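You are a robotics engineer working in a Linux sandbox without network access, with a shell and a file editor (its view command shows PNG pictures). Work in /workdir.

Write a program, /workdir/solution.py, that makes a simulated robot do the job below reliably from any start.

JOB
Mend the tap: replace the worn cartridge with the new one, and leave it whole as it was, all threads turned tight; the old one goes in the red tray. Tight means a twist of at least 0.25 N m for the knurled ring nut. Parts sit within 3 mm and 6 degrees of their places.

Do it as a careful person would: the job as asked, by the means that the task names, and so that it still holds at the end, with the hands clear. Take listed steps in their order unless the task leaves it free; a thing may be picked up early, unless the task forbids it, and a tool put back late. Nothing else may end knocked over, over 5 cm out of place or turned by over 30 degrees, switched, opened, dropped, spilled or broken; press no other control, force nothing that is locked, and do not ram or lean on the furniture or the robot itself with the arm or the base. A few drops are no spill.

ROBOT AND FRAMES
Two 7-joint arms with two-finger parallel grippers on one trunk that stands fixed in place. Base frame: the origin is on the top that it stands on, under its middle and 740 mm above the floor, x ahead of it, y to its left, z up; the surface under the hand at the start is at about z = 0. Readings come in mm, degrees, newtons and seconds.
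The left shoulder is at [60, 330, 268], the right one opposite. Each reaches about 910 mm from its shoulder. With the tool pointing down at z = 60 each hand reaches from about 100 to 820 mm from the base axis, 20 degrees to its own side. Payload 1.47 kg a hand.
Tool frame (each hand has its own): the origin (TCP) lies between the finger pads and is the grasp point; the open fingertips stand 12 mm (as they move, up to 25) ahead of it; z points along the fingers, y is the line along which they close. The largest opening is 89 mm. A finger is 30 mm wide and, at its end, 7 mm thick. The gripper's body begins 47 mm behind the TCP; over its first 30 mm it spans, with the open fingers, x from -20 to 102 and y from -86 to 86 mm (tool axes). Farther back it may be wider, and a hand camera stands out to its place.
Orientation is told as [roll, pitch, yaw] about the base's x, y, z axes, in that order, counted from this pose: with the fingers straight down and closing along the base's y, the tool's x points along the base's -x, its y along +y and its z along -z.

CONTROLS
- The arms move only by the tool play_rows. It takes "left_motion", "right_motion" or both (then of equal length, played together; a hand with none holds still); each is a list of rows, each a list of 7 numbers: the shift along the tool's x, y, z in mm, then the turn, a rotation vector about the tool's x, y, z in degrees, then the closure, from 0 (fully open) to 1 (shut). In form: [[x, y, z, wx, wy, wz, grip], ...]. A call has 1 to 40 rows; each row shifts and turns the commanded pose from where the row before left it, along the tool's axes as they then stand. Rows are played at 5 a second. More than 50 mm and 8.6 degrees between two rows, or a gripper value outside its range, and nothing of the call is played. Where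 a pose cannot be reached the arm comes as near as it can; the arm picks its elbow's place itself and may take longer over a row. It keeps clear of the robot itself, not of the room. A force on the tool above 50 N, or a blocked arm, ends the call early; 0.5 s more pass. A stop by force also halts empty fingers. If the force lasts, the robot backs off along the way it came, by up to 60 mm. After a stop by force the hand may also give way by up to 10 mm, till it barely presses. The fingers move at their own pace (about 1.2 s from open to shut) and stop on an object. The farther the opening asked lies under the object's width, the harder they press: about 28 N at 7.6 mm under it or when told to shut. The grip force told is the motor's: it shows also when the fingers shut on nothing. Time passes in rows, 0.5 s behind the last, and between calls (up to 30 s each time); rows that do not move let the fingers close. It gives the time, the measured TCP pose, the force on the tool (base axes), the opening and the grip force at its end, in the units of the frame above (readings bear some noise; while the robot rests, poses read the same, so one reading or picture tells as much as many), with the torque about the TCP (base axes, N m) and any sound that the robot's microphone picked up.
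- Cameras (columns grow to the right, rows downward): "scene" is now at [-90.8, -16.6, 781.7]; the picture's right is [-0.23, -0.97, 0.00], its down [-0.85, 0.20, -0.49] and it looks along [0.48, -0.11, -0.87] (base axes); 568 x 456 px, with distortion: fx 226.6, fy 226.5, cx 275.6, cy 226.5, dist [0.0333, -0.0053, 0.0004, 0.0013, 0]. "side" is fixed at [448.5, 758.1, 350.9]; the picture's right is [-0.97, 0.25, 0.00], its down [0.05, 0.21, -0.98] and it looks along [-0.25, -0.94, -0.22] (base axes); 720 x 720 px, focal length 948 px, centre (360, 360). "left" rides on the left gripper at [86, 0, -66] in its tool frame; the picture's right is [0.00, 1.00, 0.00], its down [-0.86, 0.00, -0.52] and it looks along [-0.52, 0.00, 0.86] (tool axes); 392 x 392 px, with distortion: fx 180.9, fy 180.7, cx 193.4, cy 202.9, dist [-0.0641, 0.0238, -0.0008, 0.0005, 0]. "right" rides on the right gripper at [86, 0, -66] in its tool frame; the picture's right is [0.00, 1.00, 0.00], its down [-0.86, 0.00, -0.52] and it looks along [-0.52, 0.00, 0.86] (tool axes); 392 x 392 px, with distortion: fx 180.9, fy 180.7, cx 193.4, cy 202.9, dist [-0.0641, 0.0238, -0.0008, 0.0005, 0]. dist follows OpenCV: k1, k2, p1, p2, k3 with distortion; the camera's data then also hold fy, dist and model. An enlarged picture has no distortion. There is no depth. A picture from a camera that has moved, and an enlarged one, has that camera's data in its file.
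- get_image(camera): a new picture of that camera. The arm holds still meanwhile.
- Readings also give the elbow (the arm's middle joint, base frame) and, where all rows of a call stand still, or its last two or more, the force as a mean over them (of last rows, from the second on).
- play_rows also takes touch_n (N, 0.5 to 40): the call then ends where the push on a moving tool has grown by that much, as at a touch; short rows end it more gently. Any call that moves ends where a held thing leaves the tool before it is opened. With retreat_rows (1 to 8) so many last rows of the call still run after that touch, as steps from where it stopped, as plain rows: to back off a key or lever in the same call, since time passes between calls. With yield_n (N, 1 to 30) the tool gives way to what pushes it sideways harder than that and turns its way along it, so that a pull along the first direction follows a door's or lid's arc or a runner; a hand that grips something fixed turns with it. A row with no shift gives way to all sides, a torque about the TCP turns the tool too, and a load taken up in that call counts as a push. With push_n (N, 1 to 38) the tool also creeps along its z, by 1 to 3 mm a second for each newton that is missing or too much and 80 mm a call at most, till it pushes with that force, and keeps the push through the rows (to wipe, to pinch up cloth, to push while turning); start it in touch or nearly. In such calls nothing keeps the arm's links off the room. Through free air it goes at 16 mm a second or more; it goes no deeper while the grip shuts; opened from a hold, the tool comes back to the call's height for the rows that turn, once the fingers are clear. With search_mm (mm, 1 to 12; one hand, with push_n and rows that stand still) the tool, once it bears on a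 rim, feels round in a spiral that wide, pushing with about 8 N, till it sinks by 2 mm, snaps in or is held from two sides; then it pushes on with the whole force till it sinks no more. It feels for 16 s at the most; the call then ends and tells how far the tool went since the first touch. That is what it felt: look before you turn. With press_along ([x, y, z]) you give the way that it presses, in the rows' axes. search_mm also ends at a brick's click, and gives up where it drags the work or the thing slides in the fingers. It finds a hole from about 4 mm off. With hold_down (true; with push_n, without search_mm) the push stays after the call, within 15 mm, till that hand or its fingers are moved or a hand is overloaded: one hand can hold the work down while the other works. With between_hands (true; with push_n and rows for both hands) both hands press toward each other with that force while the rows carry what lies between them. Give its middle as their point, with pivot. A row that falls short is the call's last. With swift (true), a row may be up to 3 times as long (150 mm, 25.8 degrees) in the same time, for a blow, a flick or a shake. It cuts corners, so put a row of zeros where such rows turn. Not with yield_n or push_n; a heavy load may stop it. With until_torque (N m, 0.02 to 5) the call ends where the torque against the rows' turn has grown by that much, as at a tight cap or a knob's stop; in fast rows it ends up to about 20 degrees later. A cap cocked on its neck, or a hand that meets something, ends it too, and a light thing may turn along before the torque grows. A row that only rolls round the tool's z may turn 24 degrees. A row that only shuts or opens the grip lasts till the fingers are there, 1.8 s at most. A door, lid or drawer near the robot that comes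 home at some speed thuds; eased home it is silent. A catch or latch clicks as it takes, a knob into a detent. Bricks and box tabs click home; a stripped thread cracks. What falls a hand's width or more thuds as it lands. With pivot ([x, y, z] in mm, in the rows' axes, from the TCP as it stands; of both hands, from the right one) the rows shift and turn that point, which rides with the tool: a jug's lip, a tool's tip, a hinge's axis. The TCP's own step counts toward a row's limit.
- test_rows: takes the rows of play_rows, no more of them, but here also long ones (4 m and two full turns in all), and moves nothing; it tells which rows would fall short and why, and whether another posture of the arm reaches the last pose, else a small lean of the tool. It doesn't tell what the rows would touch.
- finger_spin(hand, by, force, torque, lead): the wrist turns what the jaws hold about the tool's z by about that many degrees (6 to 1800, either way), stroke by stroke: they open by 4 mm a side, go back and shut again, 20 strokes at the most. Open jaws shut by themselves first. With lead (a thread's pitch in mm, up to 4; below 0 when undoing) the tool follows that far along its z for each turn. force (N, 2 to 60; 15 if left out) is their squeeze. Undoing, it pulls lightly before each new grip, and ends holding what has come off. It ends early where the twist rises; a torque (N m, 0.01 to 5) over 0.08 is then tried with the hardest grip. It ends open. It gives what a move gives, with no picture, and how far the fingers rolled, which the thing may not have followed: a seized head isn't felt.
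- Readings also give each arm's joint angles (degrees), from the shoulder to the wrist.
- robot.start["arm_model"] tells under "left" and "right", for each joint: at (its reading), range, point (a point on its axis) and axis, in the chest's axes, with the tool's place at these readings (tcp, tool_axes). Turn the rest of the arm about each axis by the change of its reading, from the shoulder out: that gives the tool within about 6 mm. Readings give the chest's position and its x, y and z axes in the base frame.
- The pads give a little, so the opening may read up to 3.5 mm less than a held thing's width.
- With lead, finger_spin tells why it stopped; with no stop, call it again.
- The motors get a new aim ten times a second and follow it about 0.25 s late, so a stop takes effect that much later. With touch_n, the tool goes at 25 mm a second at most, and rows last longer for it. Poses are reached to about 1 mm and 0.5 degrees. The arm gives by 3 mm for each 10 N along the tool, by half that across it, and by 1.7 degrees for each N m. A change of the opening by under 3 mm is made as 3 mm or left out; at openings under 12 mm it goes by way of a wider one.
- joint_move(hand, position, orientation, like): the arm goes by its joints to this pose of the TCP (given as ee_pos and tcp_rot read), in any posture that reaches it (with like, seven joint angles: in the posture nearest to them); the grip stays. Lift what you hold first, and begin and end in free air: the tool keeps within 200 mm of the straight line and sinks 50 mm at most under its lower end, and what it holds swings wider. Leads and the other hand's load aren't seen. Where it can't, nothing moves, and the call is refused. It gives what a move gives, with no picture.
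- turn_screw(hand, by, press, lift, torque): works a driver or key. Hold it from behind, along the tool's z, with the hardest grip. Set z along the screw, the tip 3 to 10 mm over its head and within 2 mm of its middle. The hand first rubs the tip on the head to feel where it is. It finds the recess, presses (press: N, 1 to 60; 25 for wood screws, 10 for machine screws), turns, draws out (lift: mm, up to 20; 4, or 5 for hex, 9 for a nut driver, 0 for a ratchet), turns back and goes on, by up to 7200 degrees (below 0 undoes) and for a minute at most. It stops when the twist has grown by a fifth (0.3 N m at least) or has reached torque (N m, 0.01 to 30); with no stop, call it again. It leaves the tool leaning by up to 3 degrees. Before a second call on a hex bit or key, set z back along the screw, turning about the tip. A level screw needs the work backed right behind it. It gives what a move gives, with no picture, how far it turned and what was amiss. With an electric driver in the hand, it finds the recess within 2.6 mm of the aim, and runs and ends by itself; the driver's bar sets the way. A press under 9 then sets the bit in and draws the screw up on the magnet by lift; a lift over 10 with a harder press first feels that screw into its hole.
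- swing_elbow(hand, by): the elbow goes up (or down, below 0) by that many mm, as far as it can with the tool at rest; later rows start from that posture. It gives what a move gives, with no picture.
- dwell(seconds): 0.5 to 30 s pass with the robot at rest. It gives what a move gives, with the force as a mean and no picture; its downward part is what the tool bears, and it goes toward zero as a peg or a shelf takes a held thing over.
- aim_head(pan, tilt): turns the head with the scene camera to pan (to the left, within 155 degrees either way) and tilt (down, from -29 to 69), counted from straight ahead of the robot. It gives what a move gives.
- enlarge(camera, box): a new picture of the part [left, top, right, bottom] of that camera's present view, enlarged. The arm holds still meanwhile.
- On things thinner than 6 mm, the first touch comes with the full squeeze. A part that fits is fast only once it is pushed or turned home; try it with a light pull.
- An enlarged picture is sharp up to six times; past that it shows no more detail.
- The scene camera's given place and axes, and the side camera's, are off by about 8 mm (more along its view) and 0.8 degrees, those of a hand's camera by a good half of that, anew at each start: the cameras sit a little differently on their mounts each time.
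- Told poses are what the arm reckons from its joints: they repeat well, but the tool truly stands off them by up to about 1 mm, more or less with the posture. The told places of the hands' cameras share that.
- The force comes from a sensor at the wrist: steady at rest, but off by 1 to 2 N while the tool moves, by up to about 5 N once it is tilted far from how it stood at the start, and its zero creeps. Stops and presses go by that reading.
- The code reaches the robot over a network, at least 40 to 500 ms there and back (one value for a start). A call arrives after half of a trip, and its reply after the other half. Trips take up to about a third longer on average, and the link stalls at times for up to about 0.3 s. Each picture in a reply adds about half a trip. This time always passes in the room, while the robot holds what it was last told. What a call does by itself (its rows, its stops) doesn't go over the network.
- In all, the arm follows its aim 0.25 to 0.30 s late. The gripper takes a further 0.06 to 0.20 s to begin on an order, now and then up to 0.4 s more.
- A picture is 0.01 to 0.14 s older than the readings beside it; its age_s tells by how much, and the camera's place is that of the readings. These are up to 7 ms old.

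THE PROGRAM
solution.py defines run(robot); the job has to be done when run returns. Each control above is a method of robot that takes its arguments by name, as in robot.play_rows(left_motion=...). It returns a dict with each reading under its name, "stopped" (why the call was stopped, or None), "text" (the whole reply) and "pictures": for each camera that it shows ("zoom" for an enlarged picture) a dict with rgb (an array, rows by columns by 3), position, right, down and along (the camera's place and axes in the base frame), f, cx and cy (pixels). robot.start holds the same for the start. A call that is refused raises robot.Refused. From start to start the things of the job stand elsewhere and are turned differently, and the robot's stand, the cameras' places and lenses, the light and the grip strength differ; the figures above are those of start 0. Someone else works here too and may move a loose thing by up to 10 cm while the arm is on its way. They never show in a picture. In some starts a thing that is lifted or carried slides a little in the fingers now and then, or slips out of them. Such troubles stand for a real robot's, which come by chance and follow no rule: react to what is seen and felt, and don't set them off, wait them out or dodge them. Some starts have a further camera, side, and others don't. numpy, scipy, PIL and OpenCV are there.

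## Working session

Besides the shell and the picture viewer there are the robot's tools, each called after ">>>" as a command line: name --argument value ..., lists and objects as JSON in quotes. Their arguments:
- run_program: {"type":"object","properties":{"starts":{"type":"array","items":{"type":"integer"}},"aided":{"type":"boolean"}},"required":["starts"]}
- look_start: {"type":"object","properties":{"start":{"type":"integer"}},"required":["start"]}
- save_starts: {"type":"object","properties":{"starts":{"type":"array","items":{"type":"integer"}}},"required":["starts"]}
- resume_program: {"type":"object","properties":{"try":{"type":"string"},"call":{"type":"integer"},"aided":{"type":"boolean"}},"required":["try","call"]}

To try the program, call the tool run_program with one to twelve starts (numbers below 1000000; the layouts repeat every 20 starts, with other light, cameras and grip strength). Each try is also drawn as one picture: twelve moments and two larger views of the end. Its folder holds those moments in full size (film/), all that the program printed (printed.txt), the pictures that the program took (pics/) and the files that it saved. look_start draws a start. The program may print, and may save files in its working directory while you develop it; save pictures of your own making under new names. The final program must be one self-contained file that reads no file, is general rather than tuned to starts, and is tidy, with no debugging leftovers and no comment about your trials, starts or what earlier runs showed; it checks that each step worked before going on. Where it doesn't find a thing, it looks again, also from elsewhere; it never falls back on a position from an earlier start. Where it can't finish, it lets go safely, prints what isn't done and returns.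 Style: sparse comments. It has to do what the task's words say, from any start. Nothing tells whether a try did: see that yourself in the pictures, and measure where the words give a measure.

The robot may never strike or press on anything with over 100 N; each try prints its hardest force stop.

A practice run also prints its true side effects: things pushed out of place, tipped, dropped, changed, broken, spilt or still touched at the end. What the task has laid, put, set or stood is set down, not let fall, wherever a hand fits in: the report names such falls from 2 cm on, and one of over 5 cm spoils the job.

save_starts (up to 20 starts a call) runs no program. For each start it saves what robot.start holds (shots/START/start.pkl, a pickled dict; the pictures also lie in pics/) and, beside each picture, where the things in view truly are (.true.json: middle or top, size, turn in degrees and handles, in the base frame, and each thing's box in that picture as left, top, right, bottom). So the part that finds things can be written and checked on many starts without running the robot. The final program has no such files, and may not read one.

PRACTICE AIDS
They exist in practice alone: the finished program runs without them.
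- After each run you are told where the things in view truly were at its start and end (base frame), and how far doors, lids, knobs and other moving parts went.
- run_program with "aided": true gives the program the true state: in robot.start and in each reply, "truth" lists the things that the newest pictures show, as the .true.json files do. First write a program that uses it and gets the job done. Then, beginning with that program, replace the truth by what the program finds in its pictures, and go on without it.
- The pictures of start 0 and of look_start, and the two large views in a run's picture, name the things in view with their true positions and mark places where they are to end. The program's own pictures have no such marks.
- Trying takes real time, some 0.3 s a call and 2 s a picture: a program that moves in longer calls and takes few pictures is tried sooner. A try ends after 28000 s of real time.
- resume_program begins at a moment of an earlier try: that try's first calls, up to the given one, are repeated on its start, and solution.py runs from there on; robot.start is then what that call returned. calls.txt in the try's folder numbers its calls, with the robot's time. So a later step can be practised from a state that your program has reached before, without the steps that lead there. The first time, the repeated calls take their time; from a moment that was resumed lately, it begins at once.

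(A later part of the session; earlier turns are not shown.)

>>> run_program --starts '[147,160,161,162,163,164,165,166,168,169,170,171]' --aided true

```text
start 147: the program ran to its end; ended at 734 s after 541 calls; force stops 0; side effects: none; picture: runs/045_start147/film.png
truly, at the start (base frame, mm): new cartridge middle [267.0, 181.0, 39.0], turned -100.0 degrees; chrome dome middle [170.0, 150.0, 122.0], turned -90.0 degrees; mixer lever middle [136.0, 150.0, 158.0], turned -90.0 degrees; worn cartridge middle [168.0, 150.0, 121.0], turned -90.0 degrees; scrap top [52.0, -175.0, 4.0], turned -61.0 degrees; leaflet middle [504.0, 131.0, 133.0], turned -88.0 degrees; contact glue tube middle [490.0, 660.0, 75.0], turned -99.0 degrees
truly, at the end (base frame, mm): new cartridge middle [168.0, 150.0, 121.0], turned -91.0 degrees; chrome dome middle [170.0, 150.0, 122.0], turned -90.0 degrees; mixer lever middle [137.0, 150.0, 158.0], turned -90.0 degrees; worn cartridge middle [48.0, -140.0, 43.0], turned -90.0 degrees; scrap top [52.0, -175.0, 4.0], turned -61.0 degrees; red tray middle [52.0, -175.0, 13.0], turned -61.0 degrees

start 160: the program ran to its end; ended at 629 s after 441 calls; force stops 0; side effects: none; picture: runs/045_start160/film.png
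truly, at the start (base frame, mm): new cartridge middle [206.0, 86.0, 39.0], turned -69.0 degrees; chrome dome middle [320.0, 50.0, 122.0], turned -90.0 degrees; mixer lever middle [286.0, 50.0, 158.0], turned -90.0 degrees; worn cartridge middle [318.0, 50.0, 121.0], turned -90.0 degrees; scrap top [225.0, -128.0, 4.0], turned 38.0 degrees; leaflet middle [570.0, 41.0, 133.0], turned -90.0 degrees; red tray middle [225.0, -128.0, 13.0], turned 38.0 degrees
truly, at the end (base frame, mm): new cartridge middle [319.0, 50.0, 121.0], turned -90.0 degrees; chrome dome middle [320.0, 50.0, 122.0], turned -90.0 degrees; mixer lever middle [286.0, 50.0, 158.0], turned -89.0 degrees; worn cartridge middle [224.0, -132.0, 43.0], turned -115.0 degrees; scrap top [225.0, -128.0, 4.0], turned 38.0 degrees; red tray middle [225.0, -128.0, 13.0], turned 38.0 degrees; leaflet middle [570.0, 41.0, 133.0], turned -90.0 degrees

start 161: the program ran to its end; ended at 774 s after 487 calls; force stops 0; side effects: none; picture: runs/045_start161/film.png
truly, at the start (base frame, mm): new cartridge middle [393.0, 35.0, 39.0], turned 47.0 degrees; chrome dome middle [220.0, 150.0, 122.0], turned -90.0 degrees; mixer lever middle [186.0, 150.0, 158.0], turned -90.0 degrees; scrap top [272.0, -191.0, 4.0], turned -107.0 degrees; leaflet middle [462.0, 320.0, 133.0], turned -106.0 degrees; red tray middle [272.0, -191.0, 13.0], turned -107.0 degrees
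truly, at the end (base frame, mm): new cartridge middle [218.0, 150.0, 121.0], turned -90.0 degrees; chrome dome middle [220.0, 150.0, 122.0], turned -89.0 degrees; mixer lever middle [186.0, 150.0, 158.0], turned -90.0 degrees; worn cartridge middle [275.0, -194.0, 43.0], turned -84.0 degrees; scrap top [272.0, -191.0, 4.0], turned -107.0 degrees; red tray middle [272.0, -191.0, 13.0], turned -107.0 degrees

start 162: the program ran to its end; ended at 803 s after 443 calls; force stops 0; side effects: none; picture: runs/045_start162/film.png
truly, at the start (base frame, mm): new cartridge middle [202.0, -14.0, 39.0], turned 87.0 degrees; chrome dome middle [170.0, 200.0, 122.0], turned -90.0 degrees; mixer lever middle [136.0, 200.0, 158.0], turned -90.0 degrees; worn cartridge middle [168.0, 200.0, 121.0], turned -90.0 degrees; scrap top [173.0, -155.0, 4.0], turned -76.0 degrees; leaflet middle [413.0, 230.0, 133.0], turned -89.0 degrees; contact glue tube middle [490.0, 710.0, 75.0], turned -99.0 degrees
truly, at the end (base frame, mm): new cartridge middle [168.0, 200.0, 121.0], turned -91.0 degrees; chrome dome middle [170.0, 200.0, 122.0], turned -91.0 degrees; mixer lever middle [136.0, 201.0, 158.0], turned -91.0 degrees; worn cartridge middle [173.0, -159.0, 43.0], turned -122.0 degrees; scrap top [173.0, -155.0, 4.0], turned -76.0 degrees; red tray middle [173.0, -155.0, 13.0], turned -76.0 degrees

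start 163: the program ran to its end; ended at 701 s after 455 calls; force stops 0; side effects: none; picture: runs/045_start163/film.png
truly, at the start (base frame, mm): new cartridge middle [249.0, 61.0, 39.0], turned -167.0 degrees; chrome dome middle [170.0, 150.0, 122.0], turned -90.0 degrees; mixer lever middle [136.0, 150.0, 158.0], turned -90.0 degrees; worn cartridge middle [168.0, 150.0, 121.0], turned -90.0 degrees; scrap top [257.0, -53.0, 4.0], turned -102.0 degrees; leaflet middle [445.0, 312.0, 133.0], turned -70.0 degrees; red tray middle [257.0, -53.0, 13.0], turned -102.0 degrees; contact glue tube middle [490.0, 660.0, 75.0], turned -99.0 degrees
truly, at the end (base frame, mm): new cartridge middle [168.0, 150.0, 121.0], turned -89.0 degrees; chrome dome middle [170.0, 150.0, 122.0], turned -90.0 degrees; mixer lever middle [137.0, 151.0, 158.0], turned -92.0 degrees; worn cartridge middle [259.0, -58.0, 43.0], turned -63.0 degrees; scrap top [257.0, -53.0, 4.0], turned -102.0 degrees; red tray middle [257.0, -53.0, 13.0], turned -102.0 degrees

start 164: the program ran to its end; ended at 793 s after 482 calls; force stops 0; side effects: none; picture: runs/045_start164/film.png
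truly, at the start (base frame, mm): new cartridge middle [249.0, 113.0, 39.0], turned 60.0 degrees; chrome dome middle [320.0, 50.0, 122.0], turned -90.0 degrees; mixer lever middle [286.0, 50.0, 158.0], turned -90.0 degrees; worn cartridge middle [318.0, 50.0, 121.0], turned -90.0 degrees; scrap top [386.0, -154.0, 4.0], turned -135.0 degrees; leaflet middle [631.0, 95.0, 133.0], turned -100.0 degrees; red tray middle [386.0, -154.0, 13.0], turned -135.0 degrees
truly, at the end (base frame, mm): new cartridge middle [318.0, 50.0, 121.0], turned -91.0 degrees; chrome dome middle [320.0, 50.0, 122.0], turned -89.0 degrees; mixer lever middle [286.0, 50.0, 158.0], turned -90.0 degrees; worn cartridge middle [387.0, -155.0, 43.0], turned -101.0 degrees; scrap top [386.0, -154.0, 4.0], turned -135.0 degrees; red tray middle [386.0, -154.0, 13.0], turned -135.0 degrees; leaflet middle [631.0, 95.0, 133.0], turned -100.0 degrees
ring nut: stopped in row 6 (left hand): the held thing left the tool; the commanded pose is now the measured one

start 165: the program ran to its end; ended at 748 s after 465 calls; force stops 0; side effects: none; picture: runs/045_start165/film.png
truly, at the start (base frame, mm): new cartridge middle [218.0, 40.0, 39.0], turned -81.0 degrees; chrome dome middle [170.0, 150.0, 122.0], turned -90.0 degrees; mixer lever middle [136.0, 150.0, 158.0], turned -90.0 degrees; worn cartridge middle [168.0, 150.0, 121.0], turned -90.0 degrees; scrap top [188.0, -78.0, 4.0], turned -126.0 degrees; leaflet middle [435.0, 241.0, 133.0], turned -76.0 degrees; contact glue tube middle [490.0, 660.0, 75.0], turned -99.0 degrees
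truly, at the end (base frame, mm): new cartridge middle [169.0, 150.0, 121.0], turned -92.0 degrees; chrome dome middle [170.0, 150.0, 122.0], turned -90.0 degrees; mixer lever middle [137.0, 151.0, 158.0], turned -91.0 degrees; worn cartridge middle [186.0, -80.0, 43.0], turned -102.0 degrees; scrap top [188.0, -78.0, 4.0], turned -126.0 degrees; red tray middle [188.0, -78.0, 13.0], turned -126.0 degrees

start 166: the program ran to its end; ended at 1206 s after 1460 calls; force stops 0; side effects: none; picture: runs/045_start166/film.png
truly, at the start (base frame, mm): new cartridge middle [293.0, -20.0, 39.0], turned -7.0 degrees; chrome dome middle [220.0, 150.0, 122.0], turned -90.0 degrees; mixer lever middle [186.0, 150.0, 158.0], turned -90.0 degrees; worn cartridge middle [218.0, 150.0, 121.0], turned -90.0 degrees; scrap top [278.0, -179.0, 4.0], turned -69.0 degrees; leaflet middle [492.0, 273.0, 133.0], turned -74.0 degrees; red tray middle [278.0, -179.0, 13.0], turned -69.0 degrees
truly, at the end (base frame, mm): new cartridge middle [218.0, 150.0, 121.0], turned -91.0 degrees; chrome dome middle [220.0, 150.0, 122.0], turned 87.0 degrees; mixer lever middle [186.0, 150.0, 158.0], turned -89.0 degrees; worn cartridge middle [274.0, -180.0, 43.0], turned -112.0 degrees; scrap top [278.0, -179.0, 4.0], turned -69.0 degrees; red tray middle [278.0, -179.0, 13.0], turned -69.0 degrees
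dome: stopped in row 10 (left hand): the held thing left the tool; the commanded pose is now the measured one
dome: it cannot be passed to the other hand
dome: the hand has no room

start 168: the program ran to its end; ended at 2322 s after 4875 calls; force stops 0; side effects: none; picture: runs/045_start168/film.png
truly, at the start (base frame, mm): new cartridge middle [165.0, 116.0, 39.0], turned -72.0 degrees; chrome dome middle [270.0, 250.0, 122.0], turned -90.0 degrees; mixer lever middle [236.0, 250.0, 158.0], turned -90.0 degrees; worn cartridge middle [268.0, 250.0, 121.0], turned -90.0 degrees; scrap top [357.0, 55.0, 4.0], turned -83.0 degrees; red tray middle [357.0, 55.0, 13.0], turned -83.0 degrees; leaflet middle [511.0, 395.0, 133.0], turned -87.0 degrees
truly, at the end (base frame, mm): new cartridge middle [165.0, 116.0, 39.0], turned -72.0 degrees; knurled ring nut middle [124.0, -273.0, 9.0], turned -77.0 degrees; chrome dome middle [489.0, 76.0, 17.0], turned -106.0 degrees; mixer lever middle [208.0, 26.0, 14.0], turned -90.0 degrees; worn cartridge middle [268.0, 250.0, 121.0], turned -90.0 degrees; scrap top [357.0, 55.0, 4.0], turned -83.0 degrees; leaflet middle [511.0, 395.0, 133.0], turned -87.0 degrees
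ring nut: stopped in row 8 (left hand): the held thing left the tool; the commanded pose is now the measured one
ring nut: the other hand cannot get at it
ring nut: the other hand cannot get at it
ring nut: the other hand cannot get at it
ring nut: stopped in row 16 (left hand): the held thing left the tool; the commanded pose is now the measured one
ring nut: no hand can get at it
ring nut: no hand can get at it
ring nut: no hand can get at it
Stopped: the ring nut could not be handled. Not done: unscrew the ring nut, put the worn cartridge in the tray, fit the new cartridge, tighten the ring nut, snap the dome on, snap the lever on.

start 169: the program ran to its end; ended at 753 s after 493 calls; force stops 0; side effects: none; picture: runs/045_start169/film.png
truly, at the start (base frame, mm): new cartridge middle [257.0, 39.0, 39.0], turned -165.0 degrees; chrome dome middle [320.0, 150.0, 122.0], turned -90.0 degrees; mixer lever middle [286.0, 150.0, 158.0], turned -90.0 degrees; scrap top [264.0, -150.0, 4.0], turned -85.0 degrees; leaflet middle [561.0, 299.0, 133.0], turned -107.0 degrees; red tray middle [264.0, -150.0, 13.0], turned -85.0 degrees
truly, at the end (base frame, mm): new cartridge middle [318.0, 150.0, 121.0], turned -91.0 degrees; chrome dome middle [320.0, 150.0, 122.0], turned -89.0 degrees; mixer lever middle [287.0, 150.0, 158.0], turned -91.0 degrees; worn cartridge middle [266.0, -156.0, 43.0], turned -66.0 degrees; scrap top [264.0, -150.0, 4.0], turned -85.0 degrees; red tray middle [264.0, -150.0, 13.0], turned -85.0 degrees

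start 170: the program ran to its end; ended at 708 s after 520 calls; force stops 0; side effects: none; picture: runs/045_start170/film.png
truly, at the start (base frame, mm): new cartridge middle [319.0, 210.0, 39.0], turned 103.0 degrees; chrome dome middle [220.0, 200.0, 122.0], turned -90.0 degrees; mixer lever middle [186.0, 200.0, 158.0], turned -90.0 degrees; worn cartridge middle [218.0, 200.0, 121.0], turned -90.0 degrees; scrap top [165.0, -12.0, 4.0], turned -103.0 degrees; leaflet middle [512.0, 223.0, 133.0], turned -85.0 degrees
truly, at the end (base frame, mm): new cartridge middle [219.0, 200.0, 121.0], turned -92.0 degrees; chrome dome middle [220.0, 200.0, 122.0], turned -90.0 degrees; mixer lever middle [186.0, 200.0, 158.0], turned -90.0 degrees; worn cartridge middle [163.0, -13.0, 43.0], turned -88.0 degrees; scrap top [165.0, -12.0, 4.0], turned -103.0 degrees; red tray middle [165.0, -12.0, 13.0], turned -103.0 degrees

start 171: the program ran to its end; ended at 808 s after 455 calls; force stops 0; side effects: none; picture: runs/045_start171/film.png
truly, at the start (base frame, mm): new cartridge middle [353.0, 4.0, 39.0], turned -16.0 degrees; chrome dome middle [270.0, 100.0, 122.0], turned -90.0 degrees; mixer lever middle [236.0, 100.0, 158.0], turned -90.0 degrees; scrap top [339.0, -122.0, 4.0], turned 143.0 degrees; leaflet middle [536.0, 139.0, 133.0], turned -90.0 degrees; red tray middle [339.0, -122.0, 13.0], turned 143.0 degrees
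truly, at the end (base frame, mm): new cartridge middle [268.0, 100.0, 121.0], turned -90.0 degrees; chrome dome middle [270.0, 100.0, 122.0], turned -95.0 degrees; mixer lever middle [236.0, 101.0, 158.0], turned -91.0 degrees; worn cartridge middle [340.0, -124.0, 43.0], turned -163.0 degrees; scrap top [339.0, -122.0, 4.0], turned 143.0 degrees; red tray middle [339.0, -122.0, 13.0], turned 143.0 degrees; leaflet middle [536.0, 139.0, 133.0], turned -90.0 degrees
ring nut: stopped in row 9 (left hand): the held thing left the tool; the commanded pose is now the measured one
```

```bash
cd /workdir && n=$(grep -n "left the tool" runs/045_start168/log.txt | head -1 | cut -d: -f1); grep -v "test_rows" runs/045_start168/log.txt | sed -n "$((n-3)),$((n+75))p" | cut -c1-210
```

```text
      sight ring nut [0.79] [271.6 250.3 175. ] -120.8 err [0.6 0.3 2. ] 
      sight ring nut [0.79] [271.4 250.  174.6] -120.8 err [ 0.4 -0.   1.6] 
    inspect ring nut hold [ -0.2   0.2 -24. ] -0.0 err [ 0.4 -0.   1.6] 
   #171 play_rows ['heard: thud', 'stopped in row 8 (left hand): the held thing left the tool; the commanded pose is now the measured one']
    approach RAISED Mishap('stopped in row 8 (left hand): the held thing left the tool; the commanded pose is now the measured one') #171 t=283 at l [322.7 343.6 198.9 268.9   0.    0. ] F=[-0.3  0.   0.1] w=22
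!! ring nut: stopped in row 8 (left hand): the held thing left the tool; the commanded pose is now the measured one
      release ring nut #173 t=288 at l [323.  343.8 199.  268.9   0.    0. ] F=[-0.3 -0.4  0.4] w=63.6 
      stow  right [ 469.7 -260.5  330.1  -39.8    0.     0.2] q [  23.6  -12.8  -12.4  113.3   -2.6   79.1 -128.3] left [322.5 343.8 204.9 268.9   0.    0.1] q [-16.3 -43.   11.8 156.1   8.8  66.5  77.8] right 
    free_hands  #176 t=289 at l [322.5 343.8 204.9 268.9   0.    0.1] F=[-0.2 -0.3  0.3] w=63.6 
      approach ring nut [323.2 344.  200.  180.    0.    0. ] strain -3 room 60 q [  4.2 -42.1  -6.5 156.8  -4.8  65.2   1.3] 
        approach ring nut [321.5 336.2 200.  270.    0.    0. ] strain 89 room 69 q [-16.4 -43.3  13.5 156.9  10.1  66.   79.4] 
      identify ring nut at [321.5 336.2   3.2] [[0.48, 0.5]] -> 0.00  [16s]
      approach ring nut [336. 304. 200. 180.   0.   0.] strain 5 room 49 q [  6.4 -38.2  -0.8 154.7  -0.6  63.6   6.1] 
        approach ring nut [327.7 289.1 200.   90.    0.    0. ] strain -81 room 28 q [ 28.6 -41.7 -17.7 155.3 -12.9  65.6 -69.3] 
      identify ring nut at [327.7 289.1   6.5] [[0.48, 0.49]] -> 0.00  
      approach ring nut [344. 368. 200. 180.   0.   0.] strain -8 room 75 q [  2.  -36.3  -8.9 153.4  -5.6  62.8  -2.8] 
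        approach ring nut [351.3 381.6 200.  270.    0.    0. ] strain 80 room 90 q [-18.5 -33.7   7.7 151.7   5.   62.   75.5] 
      identify ring nut at [351.3 381.6   0. ] [[0.75, 0.75]] -> 0.72 (array([356.5, 398.2,  22.2]), 90, -34) TILTED [356.0, 398.0, 23.0] 90 yaw -125.0 z [-3.0, 48.0] 
    search ring nut {'name': 'knurled ring nut', 'centre': [356.0, 398.0, 23.0], 'size': [44.0, 44.0, 18.0], 'yaw': -125.0, 'tilt': 90, 'foot_top_z': [-3.0, 48.0]} [60s]
        approach ring nut [356.5 398.2  30.2  55.5   0.    0. ] strain -137 room 19 q [  13.4  -20.2  -28.6  160.5  -15.3   38.2 -126. ] 
      grasp ring nut #214 t=361 at l [356.8 397.9  29.8  55.7   0.   -0.1] F=[ 0.1 -0.5  0.5] w=18.0 [18s]
      hand_over RAISED NoRoom('the other hand cannot get at it') #223 t=290 at r [ 469.7 -260.5  330.1  -39.8    0.     0.2] F=[0.  0.3 0. ] w=0.0 []
!! ring nut: the other hand cannot get at it
      stow  right [ 469.7 -260.5  330.   -39.8    0.1    0.2] q [  23.5  -12.8  -12.4  113.3   -2.6   79.1 -128.3] left [295.    4.3 335.2   0.5  44.8   0.4] q [  40.9   11.4   -4.5   90.3   28.2  114.4 -140.1]
        approach ring nut [342.2 371.6  28.7 309.1  32.3   0. ] strain 121 room 17 q [-39.6   2.3  52.3 137.8 -22.6  68.9 155.6] [41s]
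        release ring nut #249 t=420 at l [343.6 371.3  29.7 309.   32.1   0.1] F=[ 0.  -0.6  0.3] w=30.8 
      stow  right [ 469.7 -260.5  330.   -39.8    0.1    0.2] q [  23.5  -12.8  -12.3  113.3   -2.6   79.1 -128.3] left [364.2 345.6 205.3 309.   32.    0.1] q [-40.  -17.2  48.8 133.7  -9.9  80.8 137.4] right 
    free_hands  #253 t=423 at l [364.2 345.6 205.3 309.   32.    0.1] F=[-0.2 -0.7  0.1] w=30.8 [67s]
      approach ring nut [341.5 373.9 200.  180.    0.    0. ] strain -9 room 77 q [  3.1 -36.8 -10.8 153.5  -7.1  63.   -1.9] 
        approach ring nut [352.2 356.4 200.   90.    0.    0. ] strain -95 room 100 q [ 19.  -36.6 -21.7 151.9 -14.4  63.6 -81.8] 
      identify ring nut at [352.2 356.4   0. ] [[0.76, 0.77]] -> 0.73 (array([365.9, 342.6,  22.2]), 90, -141) TILTED [365.0, 343.0, 23.0] 90 yaw -51.0 z [-7.0, 53.0] 
    search ring nut {'name': 'knurled ring nut', 'centre': [365.0, 343.0, 23.0], 'size': [44.0, 44.0, 18.0], 'yaw': -51.0, 'tilt': 90, 'foot_top_z': [-7.0, 53.0]} 
        approach ring nut [365.9 342.6  30.2 308.7   0.    0. ] strain 126 room 13 q [-26.7 -19.3  26.3 160.2  13.7  38.1 116.2] 
      grasp ring nut #273 t=462 at l [366.2 342.3  29.4 308.8   0.1  -0.1] F=[-0.4 -0.4  0.3] w=18.0 [18s]
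      hand_over RAISED NoRoom('the other hand cannot get at it') #282 t=425 at r [ 469.7 -260.5  330.   -39.8    0.1    0.2] F=[-0.2 -0.1  0.1] w=63.2 []
!! ring nut: the other hand cannot get at it
      stow  right [ 469.7 -260.5  330.   -39.8    0.1    0.2] q [  23.5  -12.8  -12.3  113.3   -2.6   79.1 -128.3] left [294.9   5.2 335.2   0.2  45.1   0.2] q [  49.3   11.8  -14.3   90.2   29.4  115.4 -141.7]
        approach ring nut [210.  -76.9  26.4 200.9  44.5   0. ] strain 91 room 42 q [-48.5 -26.3 141.8 120.  -27.4  62.1 132.5] [41s]
        release ring nut #303 t=523 at l [209.9 -77.4  29.5 200.6  44.2  -0.5] F=[ 0.1 -0.1  0.2] w=30.8 
      stow  left [290.1 400.  330.  180.1   0.1   0. ] q [-132.2   64.6  147.4  135.5  -30.1  103.1   25.1] left [290.1 400.  330.  180.1   0.1   0. ] q [-132.2   64.6  147.4  135.5  -30.1  103.1   25.1] right 
      untwist  left [189.7   0.1 300.3 111.6  -0.2  -0.2] q [ 51.6 -24.9  14.  128.3   5.8  76.2  -5.5] 
      stow  right [ 469.7 -260.3  329.9  -39.8    0.1    0.2] q [  23.5  -12.8  -12.3  113.3   -2.6   79.1 -128.3] left [189.7   0.1 300.3 111.6  -0.2  -0.2] q [ 51.6 -24.9  14.  128.3   5.8  76.2  -5.5] right 
    free_hands  #315 t=545 at l [189.7   0.1 300.3 111.6  -0.2  -0.2] F=[-0.2 -0.1  0.3] w=30.8 [84s]
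      approach ring nut [214.8 -75.5 200.  120.    0.    0. ] strain 9 room 132 q [ 49.1  -5.3  19.5 127.3   2.4  57.6   6.9] 
        approach ring nut [214.7 -74.1 200.   30.    0.    0. ] strain -81 room 130 q [ 52.1  -5.3  16.4 127.5   2.3  57.5 -82.8] 
      identify ring nut at [214.7 -74.1   0. ] [[0.76, 0.8]] -> 0.73 (array([217.9, -74.8,  22.2]), 90, 111) TILTED [217.0, -74.0, 23.0] 90 yaw -159.0 z [-6.0, 51.0] 
    search ring nut {'name': 'knurled ring nut', 'centre': [217.0, -74.0, 23.0], 'size': [44.0, 44.0, 18.0], 'yaw': -159.0, 'tilt': 90, 'foot_top_z': [-6.0, 51.0]} 
        approach ring nut [217.9 -74.8  30.2 201.    0.    0. ] strain 90 room 41 q [ 42.1   6.7  26.7 135.   -4.7  39.   93.3] 
      grasp ring nut #334 t=577 at l [217.9 -74.4  30.1 200.9  -0.5   0.1] F=[-0.2  0.   0.2] w=18.0 [15s]
      hand_over RAISED NoRoom('the other hand cannot get at it') #343 t=546 at r [ 469.7 -260.3  329.9  -39.8    0.1    0.2] F=[-0.2  0.1  0. ] w=63.2 []
!! ring nut: the other hand cannot get at it
      stow  right [ 469.7 -260.3  329.9  -39.8    0.1    0.2] q [  23.5  -12.8  -12.3  113.3   -2.6   79.1 -128.3] left [295.3   5.3 336.    0.3  44.3   0. ] q [  78.5   15.7  -49.2   89.6   34.5  118.8 -147.3]
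        approach ring nut [210.3 -76.5  28.  200.9  39.4   0. ] strain 91 room 42 q [-35.8 -27.6 125.7 123.4 -17.1  56.3 122.5] [42s]
        release ring nut #375 t=636 at l [211.  -76.4  30.3 200.7  39.3  -0.1] F=[ 0.2 -0.1  0.4] w=30.8 
      stow  left [289.7 399.9 329.9 180.1  -0.2  -0.3] q [-127.    67.2  146.3  134.9  -32.3  106.    28.9] left [289.7 399.9 329.9 180.1  -0.2  -0.3] q [-127.    67.2  146.3  134.9  -32.3  106.    28.9] right 
      untwist  left [190.3  -0.5 300.3 111.6   0.1   0.2] q [ 51.7 -25.1  13.7 128.5   6.1  75.9  -5.8] 
      stow  right [ 469.7 -260.4  329.9  -39.8    0.1    0.2] q [  23.5  -12.8  -12.3  113.3   -2.6   79.1 -128.3] left [190.3  -0.5 300.3 111.6   0.1   0.2] q [ 51.7 -25.1  13.7 128.5   6.1  75.9  -5.8] right 
    free_hands  #387 t=658 at l [190.3  -0.5 300.3 111.6   0.1   0.2] F=[0.  0.1 0.2] w=30.8 [80s]
      approach ring nut [215.6 -74.9 200.  120.    0.    0. ] strain 9 room 132 q [ 49.   -5.2  19.5 127.3   2.   57.8   7.5] 
        approach ring nut [211.8 -75.  200.   30.    0.    0. ] strain -81 room 128 q [ 52.4  -5.4  16.9 127.6   1.4  57.8 -81.6] 
      identify ring nut at [211.8 -75.    0. ] [[0.74, 0.8]] -> 0.70 (array([209.2, -77.9,  22.2]), 90, 111) TILTED [208.0, -77.0, 23.0] 90 yaw 21.0 z [-8.0, 53.0] 
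    search ring nut {'name': 'knurled ring nut', 'centre': [208.0, -77.0, 23.0], 'size': [44.0, 44.0, 18.0], 'yaw': 21.0, 'tilt': 90, 'foot_top_z': [-8.0, 53.0]} 
        approach ring nut [209.2 -77.9  30.2  20.6   0.    0. ] strain -89 room 48 q [ 52.5   6.1  17.5 135.2  -3.6  39.1 -86.6] 
      grasp ring nut #407 t=687 at l [208.3 -77.6  29.2  20.7   0.1   0.2] F=[-0.5  0.6  0.6] w=18.0 
   #410 play_rows ['heard: thud', 'stopped in row 16 (left hand): the held thing left the tool; the commanded pose is now the measured one']
      hand_over RAISED Mishap('stopped in row 16 (left hand): the held thing left the tool; the commanded pose is now the measured one') #410 t=693 at l [208.3 -76.8 309.2  20.7   0.   -0.2] F=[-0.6  0.4  0.2] 
!! ring nut: stopped in row 16 (left hand): the held thing left the tool; the commanded pose is now the measured one
      release ring nut #412 t=698 at l [208.5 -76.9 308.9  20.7   0.   -0.1] F=[-0.6  0.1  0.3] w=63.6 
      stow  right [ 469.7 -260.4  330.   -39.8    0.1    0.2] q [  23.5  -12.8  -12.3  113.3   -2.6   79.1 -128.3] left [208.5 -76.9 308.9  20.7   0.   -0.1] q [ 49.8  -9.6  18.5 113.4   3.2  75.6 -92. ] right 
    free_hands  #415 t=698 at l [208.5 -76.9 308.9  20.7   0.   -0.1] F=[-0.4  0.1  0.3] w=63.6 
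      approach ring nut [209.5 -77.2 200.  120.    0.    0. ] strain 10 room 122 q [ 41.4  -5.6  27.7 127.3   3.2  57.8   7.2] 
      approach ring nut [ 80. -68. 200. 120.   0.   0.] strain 27 room 25 q [ 49.1 -14.7  36.  134.1  10.3  58.2  18.6] 
        approach ring nut [267.9 -55.2 200.   90.    0.    0. ] strain -28 room 152 q [ 40.6  -4.7  20.7 126.6   1.8  57.8 -29.6] 
      identify ring nut at [ 67.9 -55.2   0. ] [[0.36, 0.4]] -> 0.00  
      approach ring nut [ 88. -20. 200. 180.   0.   0.] strain 85 room 23 q [ 52.5 -25.   30.6 142.6  14.2  59.9  73.2] 
        approach ring nut [247.7  91.7 200.  120.    0.    0. ] strain -8 room 104 q [ 54.3 -32.1  -2.5 151.   -1.2  60.9  -7.2] 
      identify ring nut at [74.5 -8.3  0. ] [[0.3, 0.39]] -> 0.00  
      approach ring nut [168.  12. 200. 120.   0.   0.] strain 11 room 79 q [ 60.8 -25.1   9.7 145.6   4.9  59.1   7.1] 
        approach ring nut [176.7  21.9 200.   30.    0.    0. ] strain -81 room 62 q [ 76.2 -26.3  -6.6 146.7  -3.2  59.3 -77.9] 
```

```bash
cd /workdir && grep -n "#21[4-9]\|#22[0-4]" runs/045_start168/log.txt | cut -c1-420; sed -n 214,225p runs/045_start168/calls.txt; echo; n=$(grep -n "left the tool" runs/045_start166/log.txt | grep -v play_rows| head -1 | cut -d: -f1); grep -v "test_rows" runs/045_start166/log.txt | sed -n "$((n-1)),$((n+45))p" | cut -c1-200; grep -c test_rows runs/045_start166/calls.txt runs/045_start168/calls.txt
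```

```text
65:      grasp ring nut #214 t=361 at l [356.8 397.9  29.8  55.7   0.   -0.1] F=[ 0.1 -0.5  0.5] w=18.0 [18s]
66:      hand_over RAISED NoRoom('the other hand cannot get at it') #223 t=290 at r [ 469.7 -260.5  330.1  -39.8    0.     0.2] F=[0.  0.3 0. ] w=0.0 []
1832:   #2140 test_rows ["left hand would fall short: row 9 (row 9: the arm would meet the robot's body; short by 24.0 mm and 0.0 degrees; another posture o"]
1833:   #2141 test_rows ["left hand would fall short: row 11 (row 11: the arm would meet the robot's body; short by 24.0 mm and 0.0 degrees; another posture"]
1834:   #2142 test_rows ["left hand would fall short: row 10 (row 10: the arm would meet the robot's body; short by 20.0 mm and 0.0 degrees; another posture"]
1835:   #2143 test_rows ["left hand would fall short: row 13 (row 13: the arm would meet the robot's body; short by 17.0 mm and 0.0 degrees; another posture"]
1836:   #2144 test_rows ["left hand would fall short: row 12 (row 12: the arm would meet the robot's body; short by 17.0 mm and 0.0 degrees; another posture"]
1837:   #2145 test_rows ["left hand would fall short: row 13 (row 13: the arm would meet the robot's body; short by 17.0 mm and 0.0 degrees; another posture"]
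1838:   #2146 test_rows ["left hand would fall short: row 10 (row 10: the arm would meet the robot's body; short by 17.0 mm and 0.0 degrees; another posture"]
1839:   #2147 test_rows ["left hand would fall short: row 13 (row 13: the arm would meet the robot's body; short by 17.0 mm and 0.0 degrees; another posture"]
1840:   #2148 test_rows ["left hand would fall short: row 12 (row 12: the arm would meet the robot's body; short by 17.0 mm and 0.0 degrees; another posture"]
1841:   #2149 test_rows ["left hand would fall short: row 13 (row 13: the arm would meet the robot's body; short by 17.0 mm and 0.0 degrees; another posture"]
1842:   #2150 test_rows ["left hand would fall short: row 12 (row 12: the arm would meet the robot's body; short by 26.0 mm and 0.0 degrees; another posture"]
1843:   #2151 test_rows ["left hand would fall short: row 12 (row 12: the arm would meet the robot's body; short by 25.0 mm and 0.0 degrees; another posture"]
1844:   #2152 test_rows ["left hand would fall short: row 9 (row 9: the arm would meet the robot's body; short by 27.0 mm and 0.0 degrees; another posture o"]
1845:   #2153 test_rows ["left hand would fall short: row 11 (row 11: the arm would meet the robot's body; short by 27.0 mm and 0.0 degrees; another posture"]
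1846:   #2154 test_rows ["left hand would fall short: row 10 (row 10: the arm would meet the robot's body; short by 20.0 mm and 0.0 degrees; another posture"]
1847:   #2155 test_rows ["left hand would fall short: row 14 (row 14: the arm would meet the robot's body; short by 20.0 mm and 0.0 degrees; another posture"]
1848:   #2156 test_rows ["left hand would fall short: row 13 (row 13: the arm would meet the robot's body; short by 20.0 mm and 0.0 degrees; another posture"]
1849:   #2157 test_rows ["left hand would fall short: row 14 (row 14: the arm would meet the robot's body; short by 20.0 mm and 0.0 degrees; another posture"]
1850:   #2158 test_rows ["left hand would fall short: row 10 (row 10: the arm would meet the robot's body; short by 20.0 mm and 0.0 degrees; another posture"]
1851:   #2159 test_rows ["left hand would fall short: row 14 (row 14: the arm would meet the robot's body; short by 20.0 mm and 0.0 degrees; another posture"]
1852:   #2160 test_rows ["left hand would fall short: row 13 (row 13: the arm would meet the robot's body; short by 20.0 mm and 0.0 degrees; another posture"]
1853:   #2161 test_rows ["left hand would fall short: row 14 (row 14: the arm would meet the robot's body; short by 20.0 mm and 0.0 degrees; another posture"]
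1854:   #2162 test_rows ["left hand would fall short: row 12 (row 12: the arm would meet the robot's body; short by 29.0 mm and 0.0 degrees; another posture"]
1855:   #2163 test_rows ["left hand would fall short: row 12 (row 12: the arm would meet the robot's body; short by 28.0 mm and 0.0 degrees; another posture"]
1856:   #2164 test_rows ["left hand would fall short: row 9 (row 9: the arm would meet the robot's body; short by 29.0 mm and 0.0 degrees; another posture o"]
1857:   #2165 test_rows ["left hand would fall short: row 11 (row 11: the arm would meet the robot's body; short by 26.0 mm and 0.0 degrees; another posture"]
1858:        approach RAISED NoRoom('the hand has no room') #2165 t=1341 at l [290.8 399.8 330.2 179.9  -0.2   0. ] F=[-0.2  0.  -0.2] w=0.0 []
1859:   #2166 test_rows ["left hand would fall short: row 12 (row 12: the arm would meet the robot's body; short by 21.0 mm and 0.0 degrees; another posture"]
1860:   #2167 test_rows ["left hand would fall short: row 13 (row 13: the arm would meet the robot's body; short by 21.0 mm and 0.0 degrees; another posture"]
1861:   #2168 test_rows ["left hand would fall short: row 9 (row 9: the arm would meet the robot's body; short by 21.0 mm and 0.0 degrees; another posture o"]
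1862:   #2169 test_rows ["left hand would fall short: row 12 (row 12: the arm would meet the robot's body; short by 21.0 mm and 0.0 degrees; another posture"]
1863:   #2170 test_rows ["left hand would fall short: row 10 (row 10: the arm would meet the robot's body; short by 19.0 mm and 0.0 degrees; another posture"]
1864:   #2171 test_rows ["left hand would fall short: row 13 (row 13: the arm would meet the robot's body; short by 15.0 mm and 0.0 degrees; another posture"]
1865:   #2172 test_rows ["left hand would fall short: row 12 (row 12: the arm would meet the robot's body; short by 19.0 mm and 0.0 degrees; another posture"]
1866:   #2173 test_rows ["left hand would fall short: row 13 (row 13: the arm would meet the robot's body; short by 16.0 mm and 0.0 degrees; another posture"]
1867:   #2174 test_rows ["left hand would fall short: row 13 (row 13: the arm would meet the robot's body; short by 17.0 mm and 0.0 degrees; another posture"]
1868:   #2175 test_rows ["left hand would fall short: row 12 (row 12: the arm would meet the robot's body; short by 19.0 mm and 0.0 degrees; another posture"]
1869:   #2176 test_rows ["left hand would fall short: row 13 (row 13: the arm would meet the robot's body; short by 19.0 mm and 0.0 degrees; another posture"]
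1870:   #2177 test_rows ["left hand would fall short: row 9 (row 9: the arm would meet the robot's body; short by 19.0 mm and 0.0 degrees; another posture o"]
1871:   #2178 test_rows ["left hand would fall short: row 12 (row 12: the arm would meet the robot's body; short by 26.0 mm and 0.0 degrees; another posture"]
1872:   #2179 test_rows ["left hand would fall short: row 12 (row 12: the arm would meet the robot's body; short by 25.0 mm and 0.0 degrees; another posture"]
1873:   #2180 test_rows ["left hand would fall short: row 9 (row 9: the arm would meet the robot's body; short by 27.0 mm and 0.0 degrees; another posture o"]
1874:   #2181 test_rows ["left hand would fall short: row 11 (row 11: the arm would meet the robot's body; short by 27.0 mm and 0.0 degrees; another posture"]
1875:   #2182 test_rows ["left hand would fall short: row 11 (row 11: the arm would meet the robot's body; short by 24.0 mm and 0.0 degrees; another posture"]
1876:   #2183 test_rows ["left hand would fall short: row 12 (row 12: the arm would meet the robot's body; short by 24.0 mm and 0.0 degrees; another posture"]
1877:   #2184 test_rows ["left hand would fall short: row 9 (row 9: the arm would meet the robot's body; short by 24.0 mm and 0.0 degrees; another posture o"]
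1878:   #2185 test_rows ["left hand would fall short: row 11 (row 11: the arm would meet the robot's body; short by 24.0 mm and 0.0 degrees; another posture"]
1879:   #2186 test_rows ["left hand would fall short: row 10 (row 10: the arm would meet the robot's body; short by 20.0 mm and 0.0 degrees; another posture"]
1880:   #2187 test_rows ["left hand would fall short: row 13, 14 (row 13: the arm would meet the robot's body; short by 17.0 mm and 0.0 degrees; another pos"]
1881:   #2188 test_rows ["left hand would fall short: row 12, 13 (row 12: the arm would meet the robot's body; short by 17.0 mm and 0.0 degrees; another pos"]
1882:   #2189 test_rows ["left hand would fall short: row 13, 14 (row 13: the arm would meet the robot's body; short by 17.0 mm and 0.0 degrees; another pos"]
1883:   #2190 test_rows ["left hand would fall short: row 10, 11 (row 10: the arm would meet the robot's body; short by 17.0 mm and 0.0 degrees; another pos"]
1884:   #2191 test_rows ["left hand would fall short: row 13, 14 (row 13: the arm would meet the robot's body; short by 17.0 mm and 0.0 degrees; another pos"]
1885:   #2192 test_rows ["left hand would fall short: row 12, 13 (row 12: the arm would meet the robot's body; short by 17.0 mm and 0.0 degrees; another pos"]
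1886:   #2193 test_rows ["left hand would fall short: row 13, 14 (row 13: the arm would meet the robot's body; short by 17.0 mm and 0.0 degrees; another pos"]
1887:   #2194 test_rows ["left hand would fall short: row 12 (row 12: the arm would meet the robot's body; short by 29.0 mm and 0.0 degrees; another posture"]
1888:   #2195 test_rows ["left hand would fall short: row 12 (row 12: the arm would meet the robot's body; short by 28.0 mm and 0.0 degrees; another posture"]
1889:   #2196 test_rows ["left hand would fall short: row 9 (row 9: the arm would meet the robot's body; short by 29.0 mm and 0.0 degrees; another posture o"]
1890:   #2197 test_rows ["left hand would fall short: row 11 (row 11: the arm would meet the robot's body; short by 26.0 mm and 0.0 degrees; another posture"]
1891:   #2198 test_rows ["left hand would fall short: row 10, 11 (row 10: the arm would meet the robot's body; short by 20.0 mm and 0.0 degrees; another pos"]
1892:   #2199 test_rows ["left hand would fall short: row 14, 15 (row 14: the arm would meet the robot's body; short by 20.0 mm and 0.0 degrees; another pos"]
1893:   #2200 test_rows ["left hand would fall short: row 13, 14 (row 13: the arm would meet the robot's body; short by 20.0 mm and 0.0 degrees; another pos"]
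1894:   #2201 test_rows ["left hand would fall short: row 14, 15 (row 14: the arm would meet the robot's body; short by 20.0 mm and 0.0 degrees; another pos"]
1895:   #2202 test_rows ["left hand would fall short: row 10, 11 (row 10: the arm would meet the robot's body; short by 20.0 mm and 0.0 degrees; another pos"]
1896:   #2203 test_rows ["left hand would fall short: row 14, 15 (row 14: the arm would meet the robot's body; short by 20.0 mm and 0.0 degrees; another pos"]
1897:   #2204 test_rows ["left hand would fall short: row 13, 14 (row 13: the arm would meet the robot's body; short by 20.0 mm and 0.0 degrees; another pos"]
1898:   #2205 test_rows ["left hand would fall short: row 14, 15 (row 14: the arm would meet the robot's body; short by 20.0 mm and 0.0 degrees; another pos"]
1899:        approach RAISED NoRoom('the hand has no room') #2205 t=1341 at l [290.8 399.8 330.2 179.9  -0.2   0. ] F=[-0.2  0.  -0.2] w=0.0 []
1900:   #2206 test_rows ["left hand would fall short: row 10 (row 10: the arm would meet the robot's body; short by 19.0 mm and 0.0 degrees; another posture"]
1901:   #2207 test_rows ["left hand would fall short: row 13 (row 13: the arm would meet the robot's body; short by 15.0 mm and 0.0 degrees; another posture"]
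1902:   #2208 test_rows ["left hand would fall short: row 12 (row 12: the arm would meet the robot's body; short by 19.0 mm and 0.0 degrees; another posture"]
1903:   #2209 test_rows ["left hand would fall short: row 13 (row 13: the arm would meet the robot's body; short by 16.0 mm and 0.0 degrees; another posture"]
1904:   #2210 test_rows ["left hand would fall short: row 13 (row 13: the arm would meet the robot's body; short by 17.0 mm and 0.0 degrees; another posture"]
1905:   #2211 test_rows ["left hand would fall short: row 12 (row 12: the arm would meet the robot's body; short by 19.0 mm and 0.0 degrees; another posture"]
1906:   #2212 test_rows ["left hand would fall short: row 13 (row 13: the arm would meet the robot's body; short by 19.0 mm and 0.0 degrees; another posture"]
1907:   #2213 test_rows ["left hand would fall short: row 9 (row 9: the arm would meet the robot's body; short by 19.0 mm and 0.0 degrees; another posture o"]
1908:   #2214 test_rows ["left hand would fall short: row 12 (row 12: the arm would meet the robot's body; short by 21.0 mm and 0.0 degrees; another posture"]
1909:   #2215 test_rows ["left hand would fall short: row 13 (row 13: the arm would meet the robot's body; short by 21.0 mm and 0.0 degrees; another posture"]
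1910:   #2216 test_rows ["left hand would fall short: row 9 (row 9: the arm would meet the robot's body; short by 21.0 mm and 0.0 degrees; another posture o"]
1911:   #2217 test_rows ["left hand would fall short: row 12 (row 12: the arm would meet the robot's body; short by 21.0 mm and 0.0 degrees; another posture"]
1912:   #2218 test_rows ["left hand would fall short: row 11 (row 11: the arm would meet the robot's body; short by 24.0 mm and 0.0 degrees; another posture"]
1913:   #2219 test_rows ["left hand would fall short: row 12 (row 12: the arm would meet the robot's body; short by 24.0 mm and 0.0 degrees; another posture"]
1914:   #2220 test_rows ["left hand would fall short: row 9 (row 9: the arm would meet the robot's body; short by 24.0 mm and 0.0 degrees; another posture o"]
1915:   #2221 test_rows ["left hand would fall short: row 11 (row 11: the arm would meet the robot's body; short by 24.0 mm and 0.0 degrees; another posture"]
1916:   #2222 test_rows ["left hand would fall short: row 12 (row 12: the arm would meet the robot's body; short by 26.0 mm and 0.0 degrees; another posture"]
1917:   #2223 test_rows ["left hand would fall short: row 12 (row 12: the arm would meet the robot's body; short by 25.0 mm and 0.0 degrees; another posture"]
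1918:   #2224 test_rows ["left hand would fall short: row 9 (row 9: the arm would meet the robot's body; short by 27.0 mm and 0.0 degrees; another posture o"]
1919:   #2225 test_rows ["left hand would fall short: row 11 (row 11: the arm would meet the robot's body; short by 27.0 mm and 0.0 degrees; another posture"]
1920:   #2226 test_rows ["left hand would fall short: row 10 (row 10: the arm would meet the robot's body; short by 20.0 mm and 0.0 degrees; another posture"]
1921:   #2227 test_rows ["left hand would fall short: row 13 (row 13: the arm would meet the robot's body; short by 17.0 mm and 0.0 degrees; another posture"]
1922:   #2228 test_rows ["left hand would fall short: row 12 (row 12: the arm would meet the robot's body; short by 17.0 mm and 0.0 degrees; another posture"]
1923:   #2229 test_rows ["left hand would fall short: row 13 (row 13: the arm would meet the robot's body; short by 17.0 mm and 0.0 degrees; another posture"]
1924:   #2230 test_rows ["left hand would fall short: row 10 (row 10: the arm would meet the robot's body; short by 17.0 mm and 0.0 degrees; another posture"]
1925:   #2231 test_rows ["left hand would fall short: row 13 (row 13: the arm would meet the robot's body; short by 17.0 mm and 0.0 degrees; another posture"]
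1926:   #2232 test_rows ["left hand would fall short: row 12 (row 12: the arm would meet the robot's body; short by 17.0 mm and 0.0 degrees; another posture"]
1927:   #2233 test_rows ["left hand would fall short: row 13 (row 13: the arm would meet the robot's body; short by 17.0 mm and 0.0 degrees; another posture"]
1928:   #2234 test_rows ["left hand would fall short: row 10 (row 10: the arm would meet the robot's body; short by 20.0 mm and 0.0 degrees; another posture"]
1929:   #2235 test_rows ["left hand would fall short: row 14 (row 14: the arm would meet the robot's body; short by 20.0 mm and 0.0 degrees; another posture"]
1930:   #2236 test_rows ["left hand would fall short: row 13 (row 13: the arm would meet the robot's body; short by 20.0 mm and 0.0 degrees; another posture"]
1931:   #2237 test_rows ["left hand would fall short: row 14 (row 14: the arm would meet the robot's body; short by 20.0 mm and 0.0 degrees; another posture"]
1932:   #2238 test_rows ["left hand would fall short: row 10 (row 10: the arm would meet the robot's body; short by 20.0 mm and 0.0 degrees; another posture"]
1933:   #2239 test_rows ["left hand would fall short: row 14 (row 14: the arm would meet the robot's body; short by 20.0 mm and 0.0 degrees; another posture"]
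1934:   #2240 test_rows ["left hand would fall short: row 13 (row 13: the arm would meet the robot's body; short by 20.0 mm and 0.0 degrees; another posture"]
1935:   #2241 test_rows ["left hand would fall short: row 14 (row 14: the arm would meet the robot's body; short by 20.0 mm and 0.0 degrees; another posture"]
1936:   #2242 test_rows ["left hand would fall short: row 12 (row 12: the arm would meet the robot's body; short by 29.0 mm and 0.0 degrees; another posture"]
1937:   #2243 test_rows ["left hand would fall short: row 12 (row 12: the arm would meet the robot's body; short by 28.0 mm and 0.0 degrees; another posture"]
1938:   #2244 test_rows ["left hand would fall short: row 9 (row 9: the arm would meet the robot's body; short by 29.0 mm and 0.0 degrees; another posture o"]
1939:   #2245 test_rows ["left hand would fall short: row 11 (row 11: the arm would meet the robot's body; short by 26.0 mm and 0.0 degrees; another posture"]
1940:        approach RAISED NoRoom('the hand has no room') #2245 t=1341 at l [290.8 399.8 330.2 179.9  -0.2   0. ] F=[-0.2  0.  -0.2] w=0.0 []
1941:   #2246 test_rows ["left hand would fall short: row 12 (row 12: the arm would meet the robot's body; short by 21.0 mm and 0.0 degrees; another posture"]
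1942:   #2247 test_rows ["left hand would fall short: row 13 (row 13: the arm would meet the robot's body; short by 21.0 mm and 0.0 degrees; another posture"]
1943:   #2248 test_rows ["left hand would fall short: row 9 (row 9: the arm would meet the robot's body; short by 21.0 mm and 0.0 degrees; another posture o"]
1944:   #2249 test_rows ["left hand would fall short: row 12 (row 12: the arm would meet the robot's body; short by 21.0 mm and 0.0 degrees; another posture"]
214 361.4 s play_rows
215 363.7 s play_rows
216 363.9 s test_rows
217 368.3 s play_rows
218 374.4 s play_rows
219 375.5 s play_rows
220 376.6 s play_rows
221 377.7 s play_rows
222 378.8 s play_rows
223 379.9 s play_rows
224 383.9 s play_rows
225 384.9 s play_rows

   #92 play_rows ['heard: thud', 'stopped in row 10 (left hand): the held thing left the tool; the commanded pose is now the measured one']
    approach RAISED Mishap('stopped in row 10 (left hand): the held thing left the tool; the commanded pose is now the measured one') #92 t=116 at l [196.8  11.2 200.7 139.3  -0.1   0.2] F=[ 0.5 -0.5 
!! dome: stopped in row 10 (left hand): the held thing left the tool; the commanded pose is now the measured one
      release dome #94 t=121 at l [196.3  11.7 201.1 139.4   0.    0.3] F=[ 0.3 -0.1  0.2] w=70.4 
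      stow  right [ 469.5 -355.   329.5  -40.     0.1   -0.1] q [  -6.4  -13.2    2.6  114.1    0.6   79.3 -144. ] left [197.2  11.1 204.8 139.4   0.    0.3] q [ 37.8 -25.2  26.4 142.7  12.9  60.7  15
    free_hands  #97 t=122 at l [197.2  11.1 204.8 139.4   0.    0.3] F=[ 0.1 -0.2  0.1] w=70.4 
      approach dome [196.2  11.6 200.  120.    0.    0. ] strain 7 room 95 q [ 41.3 -24.2  23.6 143.4  11.1  59.3  -2.7] 
        approach dome [192.4  42.5 200.   30.    0.    0. ] strain -85 room 67 q [ 57.8 -28.6   6.9 148.4   3.5  60.4 -87.7] 
      identify dome at [192.4  42.5   0. ] [[0.3, 0.43]] -> 0.07  
      approach dome [241.2 132.  200.  120.    0.    0. ] strain -12 room 28 q [ 33.1 -41.4  13.  156.    9.4  64.7 -21.3] 
        approach dome [271.3  15.5 200.   90.    0.    0. ] strain -34 room 101 q [ 38.7 -15.9  16.4 137.6   5.3  57.9 -38.5] 
      identify dome at [71.3 15.5  0. ] [[0.34, 0.37]] -> 0.01  
      approach dome [ 92. -24. 200. 180.   0.   0.] strain 85 room 27 q [ 57.5 -22.3  25.2 141.6  11.   59.4  75.2] 
        approach dome [251.4  69.6 200.  120.    0.    0. ] strain -6 room 71 q [ 58.4 -27.1  -4.4 147.4  -2.3  59.8  -4.7] 
      identify dome at [ 78.2 -30.4   0. ] [[0.32, 0.4]] -> 0.00  
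      approach dome [164.  84. 200. 120.   0.   0.] strain 7 room 36 q [ 64.  -40.5   2.5 156.1   1.8  64.6   4.9] 
        approach dome [170.8  90.6 200.   30.    0.    0. ] strain -85 room 55 q [ 83.3 -43.  -16.3 156.3 -12.1  66.1 -74. ] 
      identify dome at [170.8  90.6   6.5] [[0.31, 0.44]] -> 0.00  
      approach dome [228.  64. 200. 120.   0.   0.] strain -2 room 61 q [ 61.4 -29.   -3.5 148.8  -2.   60.3  -0.9] 
        approach dome [230.5  72.6 200.  210.    0.    0. ] strain 86 room 29 q [ 44.6 -31.   10.7 149.7   6.4  60.9  80.6] 
      identify dome at [230.5  72.6   5.1] [[0.46, 0.42]] -> 0.01  
      approach dome [308. -16. 200. 120.   0.   0.] strain -6 room 98 q [ 53.1  -6.1   1.3 128.6   0.2  57.8  -6. ] 
        approach dome [308.6 -27.3 200.   30.    0.    0. ] strain -95 room 98 q [ 55.5  -4.4  -0.2 126.7  -0.3  57.8 -94.5] 
      identify dome at [308.6 -27.3   0. ] [[0.2, 0.23]] -> 0.06  
      approach dome [268.  76. 200. 120.   0.   0.] strain -9 room 76 q [ 47.3 -25.9   3.  146.5   1.5  59.4 -10.8] 
        approach dome [272.9  89.5 200.  210.    0.    0. ] strain 78 room 31 q [ 30.4 -28.7  16.4 147.6   9.2  60.4  70.2] 
      identify dome at [272.9  89.5   5.7] [[0.36, 0.48]] -> 0.01  
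      approach dome [ 240. -144.  200.  120.    0.    0.] strain 9 room 129 q [ 44.1   9.7  26.6 111.1  -5.1  60.4  12.8] 
        approach dome [ 234.7 -153.6  200.    30.     0.     0. ] strain -80 room 91 q [ 37.2  12.   35.4 109.6  -8.   60.7 -74. ] 
      identify dome at [ 234.7 -153.6    4. ] [[0.32, 0.44]] -> 0.00  
      approach dome [156. 128. 200. 150.   0.   0.] strain 35 room 29 q [ 52.7 -53.2  10.1 161.7   8.4  71.2  26. ] 
        approach dome [161.6 139.4 200.   30.    0.    0. ] strain -88 room 42 q [ 76.6 -56.2 -12.5 162.8 -10.8  73.  -77.2] 
      identify dome at [161.6 139.4   6.7] [[0.25, 0.29]] -> 0.00  [16s]
      approach dome [268. 124. 200. 150.   0.   0.] strain 15 room 50 q [ 41.9 -34.    2.8 152.2   1.7  62.2  13.3] 
        approach dome [262.6 133.6 290.  240.    0.    0. ] strain 104 room 106 q [ 29.9 -40.   10.6 140.4   6.9  79.3  96.5] 
      identify dome at [262.6 133.6  10.7] [[0.39, 0.45]] -> 0.03  [17s]
      approach dome [257.2 -60.  200.  120.    0.    0. ] strain 3 room 98 q [ 51.7  -4.5  11.1 126.8   1.   57.5   2.1] [125s]
        approach dome [ 280.4 -174.5  200.    90.     0.     0. ] strain -24 room 149 q [ 57.5  16.8  10.1 100.5  -3.4  62.9 -21.5] [72s]
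      identify dome at [  80.4 -174.5    0. ] [[0.68, 0.73]] -> 0.65 (array([  73.7, -187.4,   16.4]), 180, -9) TILTED [74.0, -187.0, 17.0] 180 yaw 152.0 z [0.0, 33.0] [78s]
    search dome {'name': 'chrome dome', 'centre': [74.0, -187.0, 17.0], 'size': [51.0, 51.0, 33.0], 'yaw': 152.0, 'tilt': 180, 'foot_top_z': [0.0, 33.0]} [411s]
        approach dome [  73.7 -187.4   30.3  210.   -22.     0. ] strain 118 room 24 q [ 71.1  15.7   9.6 125.7  32.2  35.5  84. ] [123s]
      grasp dome #701 t=402 at l [  73.3 -187.7   30.4  209.8  -22.4   -0.2] F=[ 0.  -0.3  0.7] w=50.8 [130s]
      hand_over RAISED NoRoom('it cannot be passed to the other hand') #752 t=404 at l [  90.4 -178.3   76.4  209.8  -22.4   -0.2] F=[-0.1 -0.3  0.1] w=50.8 []
!! dome: it cannot be passed to the other hand
        approach RAISED NoRoom('the hand has no room') #984 t=418 at l [  90.6 -178.3   69.2  209.8  -22.4   -0.2] F=[ 0.  -0.2  0.6] w=50.8 []
!! dome: the hand has no room
   #992 play_rows ['left hand out of reach, approached as far as the arm can: row 5 (row 5: the arm would meet the other arm; short by 4.0 mm and 0.0 degrees)']
runs/045_start166/calls.txt:841
runs/045_start168/calls.txt:4432
```

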